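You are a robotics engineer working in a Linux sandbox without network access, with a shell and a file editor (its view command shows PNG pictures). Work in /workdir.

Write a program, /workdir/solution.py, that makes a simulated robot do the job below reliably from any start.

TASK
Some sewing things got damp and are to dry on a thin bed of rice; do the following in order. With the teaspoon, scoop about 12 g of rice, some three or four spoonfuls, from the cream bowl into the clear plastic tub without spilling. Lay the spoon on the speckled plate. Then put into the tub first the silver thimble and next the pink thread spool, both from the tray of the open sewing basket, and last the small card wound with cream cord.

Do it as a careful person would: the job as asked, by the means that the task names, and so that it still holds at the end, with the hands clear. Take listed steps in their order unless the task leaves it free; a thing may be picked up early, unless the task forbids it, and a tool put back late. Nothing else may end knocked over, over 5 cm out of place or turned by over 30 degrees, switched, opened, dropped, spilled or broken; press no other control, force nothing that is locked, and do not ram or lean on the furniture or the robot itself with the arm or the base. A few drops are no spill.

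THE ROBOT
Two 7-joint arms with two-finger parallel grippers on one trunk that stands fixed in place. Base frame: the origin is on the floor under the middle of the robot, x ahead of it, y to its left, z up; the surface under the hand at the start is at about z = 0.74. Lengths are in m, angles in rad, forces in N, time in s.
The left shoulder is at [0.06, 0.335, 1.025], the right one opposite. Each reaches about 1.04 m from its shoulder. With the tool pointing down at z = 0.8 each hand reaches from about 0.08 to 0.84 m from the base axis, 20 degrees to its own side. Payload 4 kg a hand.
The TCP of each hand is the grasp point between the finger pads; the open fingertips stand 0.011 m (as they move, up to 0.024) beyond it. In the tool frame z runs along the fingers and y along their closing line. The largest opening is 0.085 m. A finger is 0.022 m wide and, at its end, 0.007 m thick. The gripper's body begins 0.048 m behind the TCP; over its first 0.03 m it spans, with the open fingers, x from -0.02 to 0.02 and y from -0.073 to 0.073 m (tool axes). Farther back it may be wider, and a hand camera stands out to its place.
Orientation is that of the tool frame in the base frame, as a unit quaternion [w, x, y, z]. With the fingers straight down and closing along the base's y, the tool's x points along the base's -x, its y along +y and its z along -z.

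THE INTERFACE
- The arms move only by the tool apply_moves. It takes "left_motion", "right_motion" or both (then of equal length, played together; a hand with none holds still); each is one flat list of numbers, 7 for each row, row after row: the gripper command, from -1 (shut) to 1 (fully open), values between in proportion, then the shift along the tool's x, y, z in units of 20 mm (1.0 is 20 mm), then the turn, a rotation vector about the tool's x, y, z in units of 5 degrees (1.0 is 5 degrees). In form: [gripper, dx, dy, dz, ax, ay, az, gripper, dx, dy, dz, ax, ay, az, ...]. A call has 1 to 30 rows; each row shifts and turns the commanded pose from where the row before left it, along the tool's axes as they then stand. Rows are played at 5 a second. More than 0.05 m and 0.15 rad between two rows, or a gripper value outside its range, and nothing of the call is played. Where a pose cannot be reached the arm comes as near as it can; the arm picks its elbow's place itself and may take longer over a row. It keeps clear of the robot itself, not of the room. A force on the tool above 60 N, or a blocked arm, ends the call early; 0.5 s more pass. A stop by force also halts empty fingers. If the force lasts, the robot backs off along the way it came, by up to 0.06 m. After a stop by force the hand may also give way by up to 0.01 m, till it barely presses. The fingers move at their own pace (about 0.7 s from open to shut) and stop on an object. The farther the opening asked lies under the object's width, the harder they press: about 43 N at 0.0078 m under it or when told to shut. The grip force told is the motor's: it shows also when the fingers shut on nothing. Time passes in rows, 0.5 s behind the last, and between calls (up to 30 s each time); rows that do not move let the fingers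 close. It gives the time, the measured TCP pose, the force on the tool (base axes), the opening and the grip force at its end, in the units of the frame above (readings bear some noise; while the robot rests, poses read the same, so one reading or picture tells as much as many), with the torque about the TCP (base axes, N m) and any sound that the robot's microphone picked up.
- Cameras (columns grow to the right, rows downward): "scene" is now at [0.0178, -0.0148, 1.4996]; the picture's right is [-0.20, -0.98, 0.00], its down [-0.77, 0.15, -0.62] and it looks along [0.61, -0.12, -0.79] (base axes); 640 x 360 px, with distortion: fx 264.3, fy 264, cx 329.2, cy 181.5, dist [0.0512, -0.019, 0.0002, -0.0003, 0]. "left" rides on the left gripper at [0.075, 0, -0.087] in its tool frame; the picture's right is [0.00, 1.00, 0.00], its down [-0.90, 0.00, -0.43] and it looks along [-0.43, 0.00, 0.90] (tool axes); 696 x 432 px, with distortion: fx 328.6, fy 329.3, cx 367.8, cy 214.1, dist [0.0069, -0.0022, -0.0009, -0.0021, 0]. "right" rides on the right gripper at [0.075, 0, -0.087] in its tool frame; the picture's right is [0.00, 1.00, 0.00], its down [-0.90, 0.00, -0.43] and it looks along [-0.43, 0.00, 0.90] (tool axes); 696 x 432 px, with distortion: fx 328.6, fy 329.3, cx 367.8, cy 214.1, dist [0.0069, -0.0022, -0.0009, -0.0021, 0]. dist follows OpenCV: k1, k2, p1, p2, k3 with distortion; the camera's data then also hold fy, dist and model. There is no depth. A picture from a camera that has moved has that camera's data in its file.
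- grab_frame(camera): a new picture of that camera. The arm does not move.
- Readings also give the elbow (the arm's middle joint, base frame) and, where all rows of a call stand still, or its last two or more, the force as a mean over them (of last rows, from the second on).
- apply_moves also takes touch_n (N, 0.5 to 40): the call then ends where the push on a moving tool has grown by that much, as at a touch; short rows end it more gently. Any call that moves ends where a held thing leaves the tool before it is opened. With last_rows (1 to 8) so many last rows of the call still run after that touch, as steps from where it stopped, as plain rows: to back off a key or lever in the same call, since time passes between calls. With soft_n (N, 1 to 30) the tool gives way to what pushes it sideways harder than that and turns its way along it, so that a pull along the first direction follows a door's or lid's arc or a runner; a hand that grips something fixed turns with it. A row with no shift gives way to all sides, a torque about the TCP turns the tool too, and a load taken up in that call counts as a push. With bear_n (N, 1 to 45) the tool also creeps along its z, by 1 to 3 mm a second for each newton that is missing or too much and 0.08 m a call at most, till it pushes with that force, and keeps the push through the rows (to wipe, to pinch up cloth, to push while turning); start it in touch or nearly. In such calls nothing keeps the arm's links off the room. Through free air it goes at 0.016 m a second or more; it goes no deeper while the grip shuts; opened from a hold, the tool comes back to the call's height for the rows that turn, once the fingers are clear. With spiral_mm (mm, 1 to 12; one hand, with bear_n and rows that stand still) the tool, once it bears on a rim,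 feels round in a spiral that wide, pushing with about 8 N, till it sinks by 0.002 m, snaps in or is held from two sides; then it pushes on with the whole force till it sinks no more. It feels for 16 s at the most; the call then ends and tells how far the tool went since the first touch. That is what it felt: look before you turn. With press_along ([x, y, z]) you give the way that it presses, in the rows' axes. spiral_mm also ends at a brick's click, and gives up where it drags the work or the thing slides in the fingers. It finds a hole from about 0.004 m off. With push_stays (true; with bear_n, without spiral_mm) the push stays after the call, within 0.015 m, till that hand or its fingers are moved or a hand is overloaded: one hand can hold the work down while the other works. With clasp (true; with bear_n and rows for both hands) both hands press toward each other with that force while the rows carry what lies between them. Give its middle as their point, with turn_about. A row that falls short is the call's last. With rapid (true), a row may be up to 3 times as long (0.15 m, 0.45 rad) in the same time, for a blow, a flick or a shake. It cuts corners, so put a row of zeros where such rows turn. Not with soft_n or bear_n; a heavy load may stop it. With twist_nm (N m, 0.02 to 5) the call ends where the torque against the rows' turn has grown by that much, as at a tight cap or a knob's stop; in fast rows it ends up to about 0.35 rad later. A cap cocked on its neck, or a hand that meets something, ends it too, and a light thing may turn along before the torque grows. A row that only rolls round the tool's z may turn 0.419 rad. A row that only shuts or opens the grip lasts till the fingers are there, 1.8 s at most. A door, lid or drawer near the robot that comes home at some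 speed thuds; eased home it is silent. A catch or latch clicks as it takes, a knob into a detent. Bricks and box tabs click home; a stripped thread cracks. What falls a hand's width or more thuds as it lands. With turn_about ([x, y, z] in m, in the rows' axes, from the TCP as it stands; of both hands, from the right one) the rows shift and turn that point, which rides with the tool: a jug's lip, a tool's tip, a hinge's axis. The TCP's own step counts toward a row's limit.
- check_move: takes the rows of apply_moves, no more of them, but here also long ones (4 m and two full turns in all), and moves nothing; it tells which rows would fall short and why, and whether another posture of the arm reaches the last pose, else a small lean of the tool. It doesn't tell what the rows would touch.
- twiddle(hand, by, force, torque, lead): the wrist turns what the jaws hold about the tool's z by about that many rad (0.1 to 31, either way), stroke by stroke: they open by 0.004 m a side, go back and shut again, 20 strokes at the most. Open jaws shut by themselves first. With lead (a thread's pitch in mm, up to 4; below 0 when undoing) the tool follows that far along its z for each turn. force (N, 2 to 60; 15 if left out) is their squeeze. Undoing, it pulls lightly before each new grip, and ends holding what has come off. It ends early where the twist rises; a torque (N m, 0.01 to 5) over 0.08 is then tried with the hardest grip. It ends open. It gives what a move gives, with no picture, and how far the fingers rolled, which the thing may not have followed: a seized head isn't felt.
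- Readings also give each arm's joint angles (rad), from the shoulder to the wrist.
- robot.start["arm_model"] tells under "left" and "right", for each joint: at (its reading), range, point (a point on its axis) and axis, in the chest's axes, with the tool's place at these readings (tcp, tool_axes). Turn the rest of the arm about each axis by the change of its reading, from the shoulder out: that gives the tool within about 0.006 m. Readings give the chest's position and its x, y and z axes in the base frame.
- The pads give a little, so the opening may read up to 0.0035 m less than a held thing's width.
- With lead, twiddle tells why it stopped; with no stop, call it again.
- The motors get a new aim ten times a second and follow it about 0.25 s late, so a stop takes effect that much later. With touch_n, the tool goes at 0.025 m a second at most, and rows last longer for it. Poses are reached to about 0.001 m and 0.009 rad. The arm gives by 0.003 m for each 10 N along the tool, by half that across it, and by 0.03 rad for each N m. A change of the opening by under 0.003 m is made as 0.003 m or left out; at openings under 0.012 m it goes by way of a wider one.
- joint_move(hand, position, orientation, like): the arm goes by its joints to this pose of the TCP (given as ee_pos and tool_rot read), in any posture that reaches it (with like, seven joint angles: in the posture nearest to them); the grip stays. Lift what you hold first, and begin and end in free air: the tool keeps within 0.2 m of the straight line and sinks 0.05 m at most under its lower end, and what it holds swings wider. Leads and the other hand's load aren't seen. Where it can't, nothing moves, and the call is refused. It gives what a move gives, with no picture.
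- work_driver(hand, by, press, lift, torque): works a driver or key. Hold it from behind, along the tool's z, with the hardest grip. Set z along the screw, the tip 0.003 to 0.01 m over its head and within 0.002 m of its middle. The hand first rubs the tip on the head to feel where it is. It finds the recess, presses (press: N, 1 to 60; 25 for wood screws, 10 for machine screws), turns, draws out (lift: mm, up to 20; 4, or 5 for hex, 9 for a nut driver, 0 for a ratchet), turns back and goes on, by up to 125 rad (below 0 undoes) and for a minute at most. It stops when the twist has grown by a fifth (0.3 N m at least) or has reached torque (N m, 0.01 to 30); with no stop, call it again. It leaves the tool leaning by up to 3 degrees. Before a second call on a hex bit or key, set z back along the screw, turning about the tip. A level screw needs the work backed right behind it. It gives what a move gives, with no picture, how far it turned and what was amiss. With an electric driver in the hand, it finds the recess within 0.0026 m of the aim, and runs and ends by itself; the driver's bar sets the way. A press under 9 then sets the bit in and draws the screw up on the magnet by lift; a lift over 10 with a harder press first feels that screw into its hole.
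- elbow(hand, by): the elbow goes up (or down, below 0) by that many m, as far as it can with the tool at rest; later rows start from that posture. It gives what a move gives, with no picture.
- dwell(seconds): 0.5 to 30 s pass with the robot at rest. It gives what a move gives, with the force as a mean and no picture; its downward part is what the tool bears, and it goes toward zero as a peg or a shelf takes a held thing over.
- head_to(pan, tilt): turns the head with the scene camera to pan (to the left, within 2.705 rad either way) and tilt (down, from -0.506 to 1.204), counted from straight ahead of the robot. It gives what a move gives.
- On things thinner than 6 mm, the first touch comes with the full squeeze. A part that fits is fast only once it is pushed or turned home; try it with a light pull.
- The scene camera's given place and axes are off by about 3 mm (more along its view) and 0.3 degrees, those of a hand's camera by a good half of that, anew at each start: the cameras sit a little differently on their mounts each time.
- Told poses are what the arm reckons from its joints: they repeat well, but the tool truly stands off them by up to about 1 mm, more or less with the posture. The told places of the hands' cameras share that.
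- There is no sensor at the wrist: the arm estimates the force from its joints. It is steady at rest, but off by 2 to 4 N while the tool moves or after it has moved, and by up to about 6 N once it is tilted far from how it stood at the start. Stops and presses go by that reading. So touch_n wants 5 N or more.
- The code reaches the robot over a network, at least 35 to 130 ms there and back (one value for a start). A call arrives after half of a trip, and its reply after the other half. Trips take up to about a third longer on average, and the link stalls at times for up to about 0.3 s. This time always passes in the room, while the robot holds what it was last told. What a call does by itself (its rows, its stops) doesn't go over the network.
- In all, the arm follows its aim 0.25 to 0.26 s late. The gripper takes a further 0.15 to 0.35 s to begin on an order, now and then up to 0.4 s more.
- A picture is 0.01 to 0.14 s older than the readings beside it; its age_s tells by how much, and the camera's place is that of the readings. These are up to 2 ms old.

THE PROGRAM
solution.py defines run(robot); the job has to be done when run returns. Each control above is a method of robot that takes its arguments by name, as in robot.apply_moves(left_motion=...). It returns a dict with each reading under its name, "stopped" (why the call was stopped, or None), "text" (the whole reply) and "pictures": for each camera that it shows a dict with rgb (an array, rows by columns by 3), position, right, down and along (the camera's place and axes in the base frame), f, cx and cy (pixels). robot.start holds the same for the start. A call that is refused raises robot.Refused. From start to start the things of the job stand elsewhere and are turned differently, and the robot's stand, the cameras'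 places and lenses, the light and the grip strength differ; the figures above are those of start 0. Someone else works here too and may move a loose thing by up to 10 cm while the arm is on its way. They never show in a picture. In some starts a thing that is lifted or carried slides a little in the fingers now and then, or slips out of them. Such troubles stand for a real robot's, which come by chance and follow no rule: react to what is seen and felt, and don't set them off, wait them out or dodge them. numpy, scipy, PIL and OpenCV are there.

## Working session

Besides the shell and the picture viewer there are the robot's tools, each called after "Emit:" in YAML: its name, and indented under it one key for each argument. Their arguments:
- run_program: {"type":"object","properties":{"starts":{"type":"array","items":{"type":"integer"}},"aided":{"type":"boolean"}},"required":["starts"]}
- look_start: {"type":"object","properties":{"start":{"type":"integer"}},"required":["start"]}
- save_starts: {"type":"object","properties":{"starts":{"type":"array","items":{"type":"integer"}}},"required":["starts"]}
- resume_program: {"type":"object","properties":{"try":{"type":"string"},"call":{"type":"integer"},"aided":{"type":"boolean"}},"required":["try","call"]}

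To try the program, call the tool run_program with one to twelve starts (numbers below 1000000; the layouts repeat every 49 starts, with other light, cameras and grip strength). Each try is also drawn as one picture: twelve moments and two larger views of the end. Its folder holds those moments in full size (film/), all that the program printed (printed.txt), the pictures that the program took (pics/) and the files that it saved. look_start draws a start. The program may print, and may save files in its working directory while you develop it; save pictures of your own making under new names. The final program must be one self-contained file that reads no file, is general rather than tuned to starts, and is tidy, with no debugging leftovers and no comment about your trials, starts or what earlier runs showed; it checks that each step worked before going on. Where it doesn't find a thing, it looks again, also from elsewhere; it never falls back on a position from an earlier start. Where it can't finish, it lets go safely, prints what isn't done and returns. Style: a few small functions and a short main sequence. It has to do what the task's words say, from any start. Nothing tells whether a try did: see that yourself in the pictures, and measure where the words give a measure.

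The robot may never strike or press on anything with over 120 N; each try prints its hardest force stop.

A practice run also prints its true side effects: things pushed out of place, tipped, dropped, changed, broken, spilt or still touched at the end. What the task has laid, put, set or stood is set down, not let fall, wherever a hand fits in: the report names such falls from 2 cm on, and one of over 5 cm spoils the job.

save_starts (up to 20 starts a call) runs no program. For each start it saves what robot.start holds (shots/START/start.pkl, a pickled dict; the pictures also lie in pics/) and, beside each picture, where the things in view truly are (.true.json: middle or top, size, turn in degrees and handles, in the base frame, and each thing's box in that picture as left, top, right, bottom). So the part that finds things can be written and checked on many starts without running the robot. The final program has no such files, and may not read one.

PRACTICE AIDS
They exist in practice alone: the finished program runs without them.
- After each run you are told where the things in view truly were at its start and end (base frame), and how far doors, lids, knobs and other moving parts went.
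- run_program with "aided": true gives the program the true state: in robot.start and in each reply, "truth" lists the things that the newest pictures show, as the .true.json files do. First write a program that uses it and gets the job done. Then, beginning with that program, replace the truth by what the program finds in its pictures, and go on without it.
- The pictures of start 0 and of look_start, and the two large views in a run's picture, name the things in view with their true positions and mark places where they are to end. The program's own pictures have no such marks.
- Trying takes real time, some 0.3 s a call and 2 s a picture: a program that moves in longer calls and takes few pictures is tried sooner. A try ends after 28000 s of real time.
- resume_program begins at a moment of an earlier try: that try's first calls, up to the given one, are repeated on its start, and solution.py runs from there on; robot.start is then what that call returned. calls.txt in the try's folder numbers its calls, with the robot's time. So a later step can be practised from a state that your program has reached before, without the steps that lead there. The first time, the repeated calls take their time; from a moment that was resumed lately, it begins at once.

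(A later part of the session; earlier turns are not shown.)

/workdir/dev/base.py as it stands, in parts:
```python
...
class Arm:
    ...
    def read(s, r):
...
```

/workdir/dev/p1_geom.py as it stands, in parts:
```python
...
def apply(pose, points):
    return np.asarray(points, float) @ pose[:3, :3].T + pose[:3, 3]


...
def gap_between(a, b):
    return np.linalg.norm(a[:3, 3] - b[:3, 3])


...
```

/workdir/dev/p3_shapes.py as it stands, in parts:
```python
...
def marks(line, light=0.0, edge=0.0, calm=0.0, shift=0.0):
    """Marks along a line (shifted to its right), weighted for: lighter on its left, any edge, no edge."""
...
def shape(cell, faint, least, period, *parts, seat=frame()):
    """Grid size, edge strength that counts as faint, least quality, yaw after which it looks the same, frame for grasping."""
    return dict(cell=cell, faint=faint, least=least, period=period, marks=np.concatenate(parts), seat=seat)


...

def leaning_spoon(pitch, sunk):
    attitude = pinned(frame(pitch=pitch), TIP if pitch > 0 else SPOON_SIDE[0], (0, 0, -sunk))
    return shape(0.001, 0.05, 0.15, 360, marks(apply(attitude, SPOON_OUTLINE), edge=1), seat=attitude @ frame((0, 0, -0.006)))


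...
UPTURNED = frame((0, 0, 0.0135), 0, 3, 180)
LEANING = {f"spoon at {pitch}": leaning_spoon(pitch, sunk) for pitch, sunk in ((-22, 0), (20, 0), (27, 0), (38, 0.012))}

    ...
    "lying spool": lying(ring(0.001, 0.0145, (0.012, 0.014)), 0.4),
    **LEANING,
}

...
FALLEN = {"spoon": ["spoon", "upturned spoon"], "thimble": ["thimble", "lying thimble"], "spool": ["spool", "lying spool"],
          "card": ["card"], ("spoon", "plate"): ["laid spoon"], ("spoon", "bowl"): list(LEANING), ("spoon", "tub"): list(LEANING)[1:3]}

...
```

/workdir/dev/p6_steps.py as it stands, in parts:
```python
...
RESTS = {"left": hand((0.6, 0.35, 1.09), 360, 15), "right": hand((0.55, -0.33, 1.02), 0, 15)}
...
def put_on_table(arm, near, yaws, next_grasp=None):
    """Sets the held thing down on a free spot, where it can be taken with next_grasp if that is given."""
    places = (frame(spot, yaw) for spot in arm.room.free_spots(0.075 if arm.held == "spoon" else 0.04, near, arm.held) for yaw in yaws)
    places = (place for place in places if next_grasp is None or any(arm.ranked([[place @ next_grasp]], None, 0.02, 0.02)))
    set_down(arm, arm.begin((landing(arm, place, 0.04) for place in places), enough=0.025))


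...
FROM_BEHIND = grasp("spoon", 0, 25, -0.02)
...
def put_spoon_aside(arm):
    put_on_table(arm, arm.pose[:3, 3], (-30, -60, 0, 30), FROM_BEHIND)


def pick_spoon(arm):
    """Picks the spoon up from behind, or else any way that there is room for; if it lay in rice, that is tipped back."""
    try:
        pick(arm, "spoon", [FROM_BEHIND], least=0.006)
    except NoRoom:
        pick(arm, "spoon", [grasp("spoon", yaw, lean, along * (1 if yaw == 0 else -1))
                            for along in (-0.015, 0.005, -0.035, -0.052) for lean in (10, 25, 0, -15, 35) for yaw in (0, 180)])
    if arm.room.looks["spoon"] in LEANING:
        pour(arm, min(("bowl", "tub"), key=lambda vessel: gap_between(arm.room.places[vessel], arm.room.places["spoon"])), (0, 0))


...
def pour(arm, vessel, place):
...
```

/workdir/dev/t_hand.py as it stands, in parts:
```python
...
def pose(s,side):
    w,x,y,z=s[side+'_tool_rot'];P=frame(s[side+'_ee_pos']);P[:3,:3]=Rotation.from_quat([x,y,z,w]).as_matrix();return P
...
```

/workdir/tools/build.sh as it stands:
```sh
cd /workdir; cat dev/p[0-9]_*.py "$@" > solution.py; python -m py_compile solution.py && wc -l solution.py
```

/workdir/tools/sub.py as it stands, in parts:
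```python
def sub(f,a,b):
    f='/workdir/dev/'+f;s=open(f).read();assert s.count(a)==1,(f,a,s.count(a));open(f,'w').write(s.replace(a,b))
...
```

```bash
cd /workdir && cat dev/hook.py && cat dev/e9.py && cat dev/e8.py && cat dev/e6.py && cat tools/sum.py tools/ev.sh tools/ev2.sh tools/sub.py && ls runs | tail -20
```

```text
# ======== practice hook
import pickle, traceback, time as _time
NAMES={'bowl':'cereal bowl','tub':'notions tub','plate':'plate','glass':'drinking glass','spoon':'teaspoon','card':'card of piping cord','spool':'thread spool','thimble':'thimble','tray':'notions tray'}
KNOWN={};COUNT=itertools.count();CLOCK=[0.0];LOG=open('log.txt','w')
def log(*a):
    print('%6.1f'%CLOCK[0],*a,file=LOG,flush=True)
def mm(v): return '('+' '.join('%.0f'%(1000*x) for x in v)+')'
OTHER=[]
def learn(truth):
    for t in truth or []:
        k=t['name']
        if k not in NAMES.values() and k not in('starch can','steam iron','elastic roll'): continue
        if k=='thread spool':
            if not OTHER or any(np.linalg.norm(np.array(t['centre'])-o)<0.015 for o in OTHER): continue
        old=KNOWN.get(k);KNOWN[k]=t
        held=[NAMES[a.held] for a in ARMS if a.held]
        if old and k not in held and (np.linalg.norm(np.array(t['centre'])-old['centre'])>0.003 or abs(old.get('tilt',0)-t.get('tilt',0))>5):
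            log('MOVED',k,mm(old['centre']),'->',mm(t['centre']),'yaw',t.get('yaw'),'tilt',t.get('tilt'))
        if k in('cereal bowl','notions tub','drinking glass') and not OTHER:
            off=np.array(t['centre'])-{'cereal bowl':(.59,-.2,0),'notions tub':(.77,-.18,0),'drinking glass':(.405,-.178,0)}[k];off[2]=0
            OTHER[:]=[off+(.65,.275,.825),off+(.605,.362,.825)]
ARMS=[];STACK=[]
_init=Arm.__init__
def __init__(s,*a): ARMS.append(s);_init(s,*a)
Arm.__init__=__init__
_note=Arm.note
def note(s,r):
    _note(s,r);CLOCK[0]=r['time']
    extra=[l[:90] for l in r['text'].split('\n') if l.startswith(('heard','stopped','the ')) ]
    log('  ',s.side[0],mm(s.pose[:3,3]),'yaw %.0f'%heading(s.pose),'gap',s.opening,'elb',mm(r[s.side+'_elbow']),'q',np.round(r[s.side+'_joint angles'],1).tolist(),extra or '')
Arm.note=note
import sys as _sys
def look(s):
    r=s.robot.grab_frame(camera=s.side);pic=r['pictures'][s.side];learn(r.get('truth'))
    tag='_'.join(STACK[-1]) if STACK else 'x';n=next(COUNT)
    pickle.dump(dict(pic=pic,truth=r.get('truth'),known=dict(KNOWN),pose=s.pose,opening=s.opening,tag=tag,places=dict(s.room.places),held=s.held,grip=s.grip),open('v%02d_%s.pkl'%(n,tag),'wb'))
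    t=KNOWN.get(NAMES.get(s.held))
    if t:
        S=s.pose@inverse(s.grip);want=apply(S,(0,0,{'spoon':.007,'thimble':.0105,'spool':.015,'card':.015}[s.held]))
        log('INHAND',n,s.held,'off',mm((t['centre']-want)@S[:3,:3]),'tilt',t.get('tilt'),'vs %.0f'%np.degrees(np.arccos(min(1,S[2,2]))))
    s.picture=prepared(pic,s.pose,s.opening);return s.picture
Arm.look=look
def err(room,name):
    t=KNOWN.get(NAMES[name])
    if not t or name not in room.places: return ''
    p=room.places[name];per=SHAPES[name]['period']
    if room.looks[name]!=name: return '%s %s y%.0f/%s tilt %s'%(room.looks[name],mm(apply(p,(0,0,.013))-t['centre']),heading(p),t['yaw'],t.get('tilt'))
    return mm(p[:2,3]-t['centre'][:2])+(' %.0f'%((heading(p)-t['yaw']+(90 if name in('tub','tray') else 0)+per/2)%per-per/2) if per else '')
_confirm,_find=Room.confirm,Room.find
def fit_of(s,name,pictures):
    sh=SHAPES[s.looks[name]];return refine(pictures,sh,s.places[name]@inverse(sh['seat']),.008,.4)[0]
def confirm(s,name,picture):
    fit=fit_of(s,name,[picture]);ok=_confirm(s,name,picture);log('CONFIRM',name,ok,'%.2f'%fit,err(s,name));return ok
def find(s,name,pictures,*a):
    t=_time.process_time();ok=_find(s,name,pictures,*a);log('FIND',name,ok,'%.2f'%fit_of(s,name,pictures) if ok else a[2:],err(s,name),'cpu %.0f'%(_time.process_time()-t));return ok
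Room.confirm,Room.find=confirm,find
_check=Arm.passes_check
def passes_check(s,p):
    ok=_check(s,p)
    if not ok: log('CHECKFAIL',mm(p[-1][:3,3]),'%.0f'%heading(p[-1]))
    return ok
Arm.passes_check=passes_check
def traced(name,quiet=False):
    f=globals()[name]
    def g(*a,**k):
        words=[x.replace(' ','') for x in a if isinstance(x,str)]
        if not quiet: log('>>',name,*words)
        STACK.append([name]+words)
        try: r=f(*a,**k)
        except Trouble as e:
            if name in('pick',): log('TROUBLE',name,e)
            raise
        finally: STACK.pop()
        if isinstance(r,(float,bool)): log('<<',name,round(r,4))
        if name=='rice_cover': log('<< rice mm2',r.sum(),'g %.1f'%(r.sum()*GRAMS_PER_MM2))
        return r
    globals()[name]=g
for _n in ('survey','look_for','pick','scoop','pour','lay_spoon','put_in_tub','put_on_table','turn_over'): traced(_n)
for _n in ('look_into_tub','check_laid','spoon_slide','rice_cover'): traced(_n,True)
def print(*a,file=None,**k):
    import builtins
    if file is None: log('PRINT',*a)
    else: builtins.print(*a,file=file,**k)
_run=run
def run(robot):
    learn(robot.start.get('truth'));learn(robot.start.get('truth'))
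    try: _run(robot);log('END')
    except Exception as e:
        log('EXC',traceback.format_exc()[-500:])
        for a in ARMS:
            if a.command<0:
                try:
                    a.held=None;a.look();a.fingers(.085);a.follow(a.sweep(a.pose,overhead((*a.pose[:2,3],1.15),heading(a.pose))));a.look()
                except Exception as e: log('EXC2',e)


def drop(arm,spot,rng,roll=0,pitch=0):
    arm.begin([[frame(spot,y,pitch,roll)@arm.grip] for y in sorted(rng.permutation(np.arange(0,360,15)),key=lambda y:abs(wrap(y))>100)],enough=.005)
    name=arm.held;arm.fingers(arm.opening+.02);arm.fingers(0);arm.room.lose(name,(*spot[:2],TABLE))
    learn(arm.robot.grab_frame(camera='scene').get('truth'))

def run(robot):
    learn(robot.start.get('truth'));learn(robot.start.get('truth'))
    rng=np.random.default_rng(int(KNOWN['teaspoon']['yaw'])%100)
    room=Room();left,right=Arm(robot,'left',room),Arm(robot,'right',room)
    try:
        survey(left,right)
        C=lambda n:room.places[n][:3,3]
        for target,h,roll in (('table',.2,60),('table',.15,-70),('bowl',.18,30),('tub',.12,0),('plate',.1,0),(None,0,0)):
            ok=attempt(robot,take_spoon,left,right)
            if ok: right.look()
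            log('TAKEN',ok,'next',target)
            if not ok or not target: break
            spot=(C('bowl')+(0.03,-.2,0) if target=='table' else C(target))+(*rng.uniform(-.03,.03,2),h)
            drop(right,spot,rng,roll)
        clear_hand(right)
    except Exception: log('EXC',traceback.format_exc()[-700:])


def run(robot):
    learn(robot.start.get('truth'));learn(robot.start.get('truth'))
    rng=np.random.default_rng(int(KNOWN['teaspoon']['yaw'])%100)
    room=Room();right=Arm(robot,'right',room);left=Arm(robot,'left',room)
    survey(left,right)
    C=lambda n:room.places[n][:3,3]
    for name in ('thimble','spool','card'):
      try:
        if name!='card':
            rest(right);bring_over(left,name);rest(left)
      except Exception as e: log('EXC',repr(e));continue
      arm=right
      for k in range(6):
       try:
        if k==0: pick(arm,name,[grasp(name,y,20,-0.008*(name=='card')) for y in ((0,180) if name=='card' else yaws_near(0))])
        else:
            t=KNOWN[NAMES[name]];c=np.array(t['centre']);arm.fingers(.08 if name=='card' else .05)
            room.lost.add(name)
            opts=[]
            for y in ((0,180) if name=='card' else (0,180,90,270)):
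                g=pinned(hand((0,0,0),t['yaw']+y,10),(0,0,.022),(*c[:2],TABLE+.004));opts.append([raised(g,.07),raised(g,.03),g])
            a,b,g=arm.begin(opts,least=0,enough=.005);arm.follow([b]);arm.feel(g);arm.fingers(0);log('GAP',arm.opening)
            arm.follow([raised(arm.pose,.05)])
            if arm.opening>.005:
                arm.held=name;arm.grip=inverse(frame((*c[:2],TABLE),heading(g)))@g
        spot=C('bowl')+(0.02,-.19,0)+(*rng.uniform(-.02,.02,2),0);spot[2]=TABLE+rng.uniform(.05,.18)
        if arm.held: arm.begin([[frame(spot,y)@arm.grip] for y in rng.permutation(np.arange(0,360,15))],enough=.005)
        arm.fingers(.085);robot.dwell(seconds=2)
        STACK.append(['drop%d'%k,name])
        last=np.array([*spot[:2],TABLE])
        for offset in ((-0.07, 0.07, 0), (-0.02, 0, 0), (-0.07, -0.07, 0)):
            arm.begin([[overhead(apply(frame(last+(0,0,.24), yaw), offset), yaw)] for yaw in yaws_near(heading(arm.pose))],enough=.025,least=.02)
            arm.look()
        STACK.pop()
        t=KNOWN[NAMES[name]]
        log('DROP',k,name,'h%d'%(100*(spot[2]-TABLE)),mm(t['centre']-last),'yaw',t['yaw'],'tilt',t.get('tilt'))
       except Exception as e:
        log('EXC',k,repr(e));STACK.clear()
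        arm.play(arm.rows([raised(arm.pose,1.0-arm.pose[2,3])],.03,.1));arm.look()
      t=KNOWN[NAMES[name]];room.settle(name,frame((*t['centre'][:2],TABLE)))


def run(robot):
    room=Room();arm=Arm(robot,'right',room)
    arm.fingers(.03)
    arm.follow([raised(arm.pose,1.0-arm.pose[2,3])])
    arm.follow(arm.sweep(arm.pose,hand((.72,-.17,1.0),90)))
    T=[t for t in robot.grab_frame(camera='right')['truth'] if t['name']=='notions tub'][0]['centre']
    x,y=T[0]-.041,T[1]
    arm.follow([hand((x,y,.84),90)]);arm.follow([hand((x,y,.79),90)],step=.01)
    arm.fingers(0)
    arm.follow([hand((x,y,.9),90)],step=.02)
    arm.follow([hand((.66,-.42,.98),90)],step=.03)
    P=arm.pose
    R=lambda a:pinned(frame(pitch=-a)@P,(0,0,0),P[:3,3]+(.16*a/130,0,.1*a/130))
    arm.play(arm.rows([R(40),R(80),R(110),R(135)],.04,.1))
    P=arm.pose
    arm.play(arm.rows([raised(P,.035),P]*4,.04,.1))
    cv2.imwrite('end.png',robot.grab_frame(camera='right')['pictures']['right']['rgb'][...,::-1])
import sys,re,glob
for d in sorted(sum([glob.glob(a) for a in sys.argv[1:]],[])):
    out=[];last=None
    for l in open(d+'/log.txt'):
        t,_,r=l.strip().partition(' ');r=r.strip();m=None
        if r.startswith('<< rice'): m='g'+r.split()[-1]
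        elif r.startswith('<< spoon_slide'): m='s%d'%(1000*float(r.split()[-1]))
        elif r.startswith('<< check_laid 0'): m='UNSEEN'
        elif r.startswith('PRINT'): m='[%d %s]'%(float(t),r[6:].replace('Trouble: the ','')[:28])
        elif r.startswith('>> put_on_table'): m='aside'
        elif r.startswith('>> lay_spoon'): m='|'
        elif r.startswith('CONFIRM') and 'False' in r: m='?'+r.split()[1]+r.split()[3][1:]
        elif r.startswith('FIND') and 'False' in r: m='nofind:'+r.split()[1]
        elif r.startswith('CHECKFAIL'): m='cf'
        elif r.startswith('EXC'): m='EXC'
        elif 'heard' in r: m='thud'
        if m:
            if m==last: out[-1]+='+'
            else: out.append(m)
            last=m
    print(d.split('start')[1],' '.join(out)[:420])
# events of a run, without the plain moves
grep -vE "^ *[0-9.]+    [lr] .*\] $" $1/log.txt | sed -E 's/ elb .* q \[[^]]*\]//; s/: the force on the tool.*//' | cut -c1-${2:-150}
grep -vE "^ *[0-9.]+    [lr] .*\] $" $1/log.txt | grep -vE "changed by as much|MOVED teaspoon|>> pick|>> look_for" | sed -E 's/ elb .* q \[[^]]*\]//; s/: the force on the tool.*//; s/ cpu [0-9]+//; s/^ *([0-9]+)\.[0-9]/\1/' | cut -c1-${2:-110}
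def sub(f,a,b):
    f='/workdir/dev/'+f;s=open(f).read();assert s.count(a)==1,(f,a,s.count(a));open(f,'w').write(s.replace(a,b))
def between(f,a,b,new):
    f='/workdir/dev/'+f;s=open(f).read();i=s.index(a);j=s.index(b,i) if b else len(s);open(f,'w').write(s[:i]+new+s[j:])
019_start26
019_start27
019_start29
019_start30
019_start31
019_start32
020_start0
020_start22
020_start27
021_start22
021_start24
021_start27
022_start0
022_start22
023_start22
023_start27
024_start22
024_start27
025_start22
025_start27
```

```bash
cd /workdir && sh tools/ev2.sh runs/025_start22 120 | tail -70; ls runs/025_start22 | head -5; ls runs/025_start22 | wc -l
```

```text
80 INHAND 19 spoon off (-0 1 0) tilt 0 vs 0
80 TAKEN True next table
87    r (544 -356 953) yaw -22 gap 0.0275 ['heard: thud']
97 FIND spoon True 0.59 upturned spoon (1 2 5) y-15/-15.0 tilt 176
97 TROUBLE pick the right hand has no room
106 CONFIRM spoon True 0.55 upturned spoon (2 0 5) y-17/-15.0 tilt 176
112 >> put_on_table
127 FIND spoon True 0.55 upturned spoon (1 1 5) y-29/-29.0 tilt 176
135 CONFIRM spoon True 0.54 upturned spoon (3 -1 5) y-30/-29.0 tilt 176
141 >> turn_over
185 >> put_on_table
197 CHECKFAIL (304 292 869) -30
197 CHECKFAIL (279 276 869) -15
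203 FIND spoon True 0.72 (0 1) -0
210 CONFIRM spoon True 0.50 (0 1) -0
216 INHAND 32 spoon off (1 -0 0) tilt 3 vs 0
216 TAKEN True next table
233 FIND spoon True 0.54 upturned spoon (0 3 5) y-9/-10.0 tilt 176
233 TROUBLE pick the right hand has no room
241 CONFIRM spoon True 0.50 upturned spoon (2 0 5) y-12/-10.0 tilt 176
248 >> put_on_table
263 FIND spoon True 0.59 upturned spoon (1 0 5) y-29/-30.0 tilt 176
270 CONFIRM spoon True 0.48 upturned spoon (3 -1 5) y-30/-30.0 tilt 176
278 >> turn_over
317 >> put_on_table
329 CHECKFAIL (304 292 869) -30
329 CHECKFAIL (279 276 869) -15
335 FIND spoon True 0.69 (1 1) -0
344 CONFIRM spoon True 0.59 (1 1) -0
350 INHAND 45 spoon off (-1 -1 -0) tilt 2 vs 0
350 TAKEN True next bowl
366 FIND spoon False ('bowl',) None (16 29 -41) y0/85.0 tilt 26
402 FIND spoon False (None,) None (16 29 -40) y0/85.0 tilt 25
411 FIND spoon True 0.18 spoon at 20 (122 47 -27) y-93/86.0 tilt 24
441 CONFIRM spoon False -0.01 spoon at 20 (122 47 -27) y-93/86.0 tilt 24
449 FIND spoon False ('tub',) spoon at 20 (122 47 -27) y-93/86.0 tilt 24
480 FIND spoon False (None,) spoon at 20 (122 47 -27) y-93/86.0 tilt 24
491 FIND spoon True 0.25 spoon at 20 (2 -0 -3) y87/86.0 tilt 24
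525 CONFIRM spoon True 0.20 spoon at 20 (-0 -7 -3) y87/86.0 tilt 24
531 >> pour bowl
534 INHAND 66 spoon off (7 -1 12) tilt 6 vs 0
534 CONFIRM bowl True 0.95 (-1 1)
541 >> put_on_table
560 FIND spoon True 0.41 (3 0) 0
566 CONFIRM spoon True 0.49 (1 -0) 0
572 INHAND 71 spoon off (-1 -1 -0) tilt 12 vs 0
572 TAKEN True next tub
586 FIND spoon True 0.29 spoon at 20 (-1 -2 -4) y50/48.0 tilt 161
586 TROUBLE pick the right hand has no room
619 CONFIRM spoon True 0.69 spoon at 20 (-1 -0 -4) y48/48.0 tilt 161
626 >> pour tub
630 INHAND 76 spoon off (-1 0 10) tilt 171 vs 0
630 CONFIRM tub True 0.95 (1 -0) -0
638 >> put_on_table
656 FIND spoon True 0.38 (1 0) -2
662 CONFIRM spoon True 0.45 (0 -0) -2
670 TROUBLE pick the spoon was missed
670 PRINT Trouble: the spoon was missed.
676 FIND spoon True 0.31 (1 1) 1
683 CONFIRM spoon True 0.44 (1 -1) 1
690 INHAND 85 spoon off (-2 -1 0) tilt 13 vs 1
690 TAKEN True next plate
703 FIND spoon True 0.19 laid spoon (2 -0 6) y-99/-99.0 tilt 14
706 CONFIRM spoon True 0.37 laid spoon (-0 -2 6) y-96/-99.0 tilt 14
712 >> put_on_table
729 FIND spoon True 0.38 (2 -0) -0
735 CONFIRM spoon True 0.39 (1 -1) 1
741 INHAND 94 spoon off (-2 -0 -0) tilt 13 vs 0
741 TAKEN True next None
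741 >> put_on_table
calls.txt
film
film.png
log.txt
pics
102
```

```bash
cd /workdir && awk '$1>=180 && $1<=217' runs/025_start22/log.txt | cut -c1-150
```

```text
 180.0    l (420 26 1069) yaw 92 gap 0.022 elb (295 379 1371) q [-0.2, 0.6, -0.2, 2.1, -1.5, 1.4, -0.4] 
 181.0    l (420 25 1110) yaw 92 gap 0.022 elb (257 375 1394) q [-0.2, 0.5, -0.2, 2.1, -1.5, 1.4, -0.5] 
 185.7    l (600 351 1090) yaw 0 gap 0.022 elb (208 319 1419) q [0.1, 0.4, 0.2, 1.3, -0.1, 1.2, 0.1] 
 185.7 >> put_on_table
 189.6    r (323 204 800) yaw -30 gap 0.0075 elb (211 -1 1239) q [1.2, 1.0, -0.4, 1.1, 0.8, 1.3, -2.2] 
 190.5    r (324 205 786) yaw -30 gap 0.0075 elb (212 3 1232) q [1.2, 1.1, -0.4, 1.1, 0.8, 1.3, -2.2] 
 192.7    r (323 205 766) yaw -30 gap 0.0075 elb (211 10 1221) q [1.2, 1.1, -0.3, 1.1, 0.8, 1.2, -2.3] ['stopped in row 8 (right hand): the force on t
 193.9    r (324 205 766) yaw -30 gap 0.0147 elb (211 10 1221) q [1.2, 1.1, -0.3, 1.1, 0.8, 1.2, -2.3] 
 195.1    r (324 205 792) yaw -30 gap 0.0152 elb (209 3 1235) q [1.2, 1.1, -0.4, 1.1, 0.8, 1.3, -2.2] 
 195.9    r (323 205 800) yaw -30 gap 0.0147 elb (209 -1 1240) q [1.2, 1.0, -0.4, 1.1, 0.8, 1.3, -2.2] 
 195.9 >> pick spoon
 197.0    r (323 205 800) yaw -30 gap 0.022 elb (209 -1 1240) q [1.2, 1.0, -0.4, 1.1, 0.8, 1.3, -2.2] 
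 197.0 >> look_for spoon
 197.0 CHECKFAIL (304 292 869) -30
 197.0 CHECKFAIL (279 276 869) -15
 199.5    r (259 256 869) yaw -0 gap 0.022 elb (176 -22 1287) q [1.2, 0.9, -0.5, 1.2, 0.9, 1.2, -1.9] 
 199.5 MOVED teaspoon (568 -370 748) -> (347 192 747) yaw -30.0 tilt 3
 201.3    r (305 190 870) yaw -0 gap 0.022 elb (201 -70 1324) q [1.1, 0.8, -0.5, 1.5, 0.9, 1.1, -1.9] 
 203.1    r (258 125 870) yaw 0 gap 0.022 elb (180 -105 1360) q [1.1, 0.7, -0.5, 1.7, 0.9, 1.0, -2.1] 
 203.1 FIND spoon True 0.72 (0 1) -0 cpu 5
 210.6    r (321 208 816) yaw -30 gap 0.022 elb (202 -2 1247) q [1.2, 1.0, -0.3, 1.1, 0.7, 1.3, -2.2] 
 210.6 CONFIRM spoon True 0.50 (0 1) -0
 211.9    r (322 208 787) yaw -30 gap 0.022 elb (208 5 1233) q [1.2, 1.1, -0.3, 1.1, 0.8, 1.3, -2.2] 
 213.7    r (321 208 766) yaw -30 gap 0.022 elb (208 12 1221) q [1.2, 1.1, -0.3, 1.1, 0.8, 1.2, -2.3] 
 215.1    r (320 208 766) yaw -30 gap 0.0075 elb (207 12 1221) q [1.2, 1.1, -0.3, 1.1, 0.8, 1.2, -2.3] 
 216.5    r (322 207 814) yaw -30 gap 0.0075 elb (203 -2 1246) q [1.2, 1.0, -0.3, 1.1, 0.7, 1.3, -2.2] 
 216.5 INHAND 32 spoon off (1 -0 0) tilt 3 vs 0
 216.5 TAKEN True next table
```

```bash
cd /workdir && python - <<'E'
exec(open('/workdir/tools/sub.py').read())
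sub('p3_shapes.py','def leaning_spoon(pitch, sunk):','def leaning_spoon(pitch, sunk, least):')
sub('p3_shapes.py','return shape(0.001, 0.05, 0.15, 360, marks(apply(attitude','return shape(0.001, 0.05, least, 360, marks(apply(attitude')
sub('p3_shapes.py','''LEANING = {f"spoon at {pitch}": leaning_spoon(pitch, sunk) for pitch, sunk in ((-22, 0), (20, 0), (27, 0), (38, 0.012))}''',
'''IN_BOWL = {f"spoon at {pitch} in the bowl": leaning_spoon(pitch, sunk, 0.15) for pitch, sunk in ((-22, 0), (20, 0), (27, 0), (38, 0.012))}
IN_TUB = {f"spoon at {pitch} in the tub": leaning_spoon(pitch, 0, 0.25) for pitch in (20, 27)}''')
sub('p3_shapes.py','    **LEANING,\n','    **IN_BOWL, **IN_TUB,\n')
sub('p3_shapes.py','("spoon", "bowl"): list(LEANING), ("spoon", "tub"): list(LEANING)[1:3]}','("spoon", "bowl"): IN_BOWL, ("spoon", "tub"): IN_TUB}')
sub('p6_steps.py','''    if arm.room.looks["spoon"] in LEANING:
        pour(arm, min(("bowl", "tub"), key=lambda vessel: gap_between(arm.room.places[vessel], arm.room.places["spoon"])), (0, 0))
''','''    for vessel in ("bowl", "tub"):
        if arm.room.looks["spoon"] in FALLEN["spoon", vessel]:
            pour(arm, vessel, (0, 0))
''')
sub('p6_steps.py','put_on_table(arm, arm.pose[:3, 3], (-30, -60, 0, 30), FROM_BEHIND)','put_on_table(arm, RESTS["right"][:3, 3], (-30, -60, 0, 30), FROM_BEHIND)')
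E
grep -n LEANING dev/p*.py; sh tools/build.sh dev/hook.py
```

```text
1031 solution.py
```

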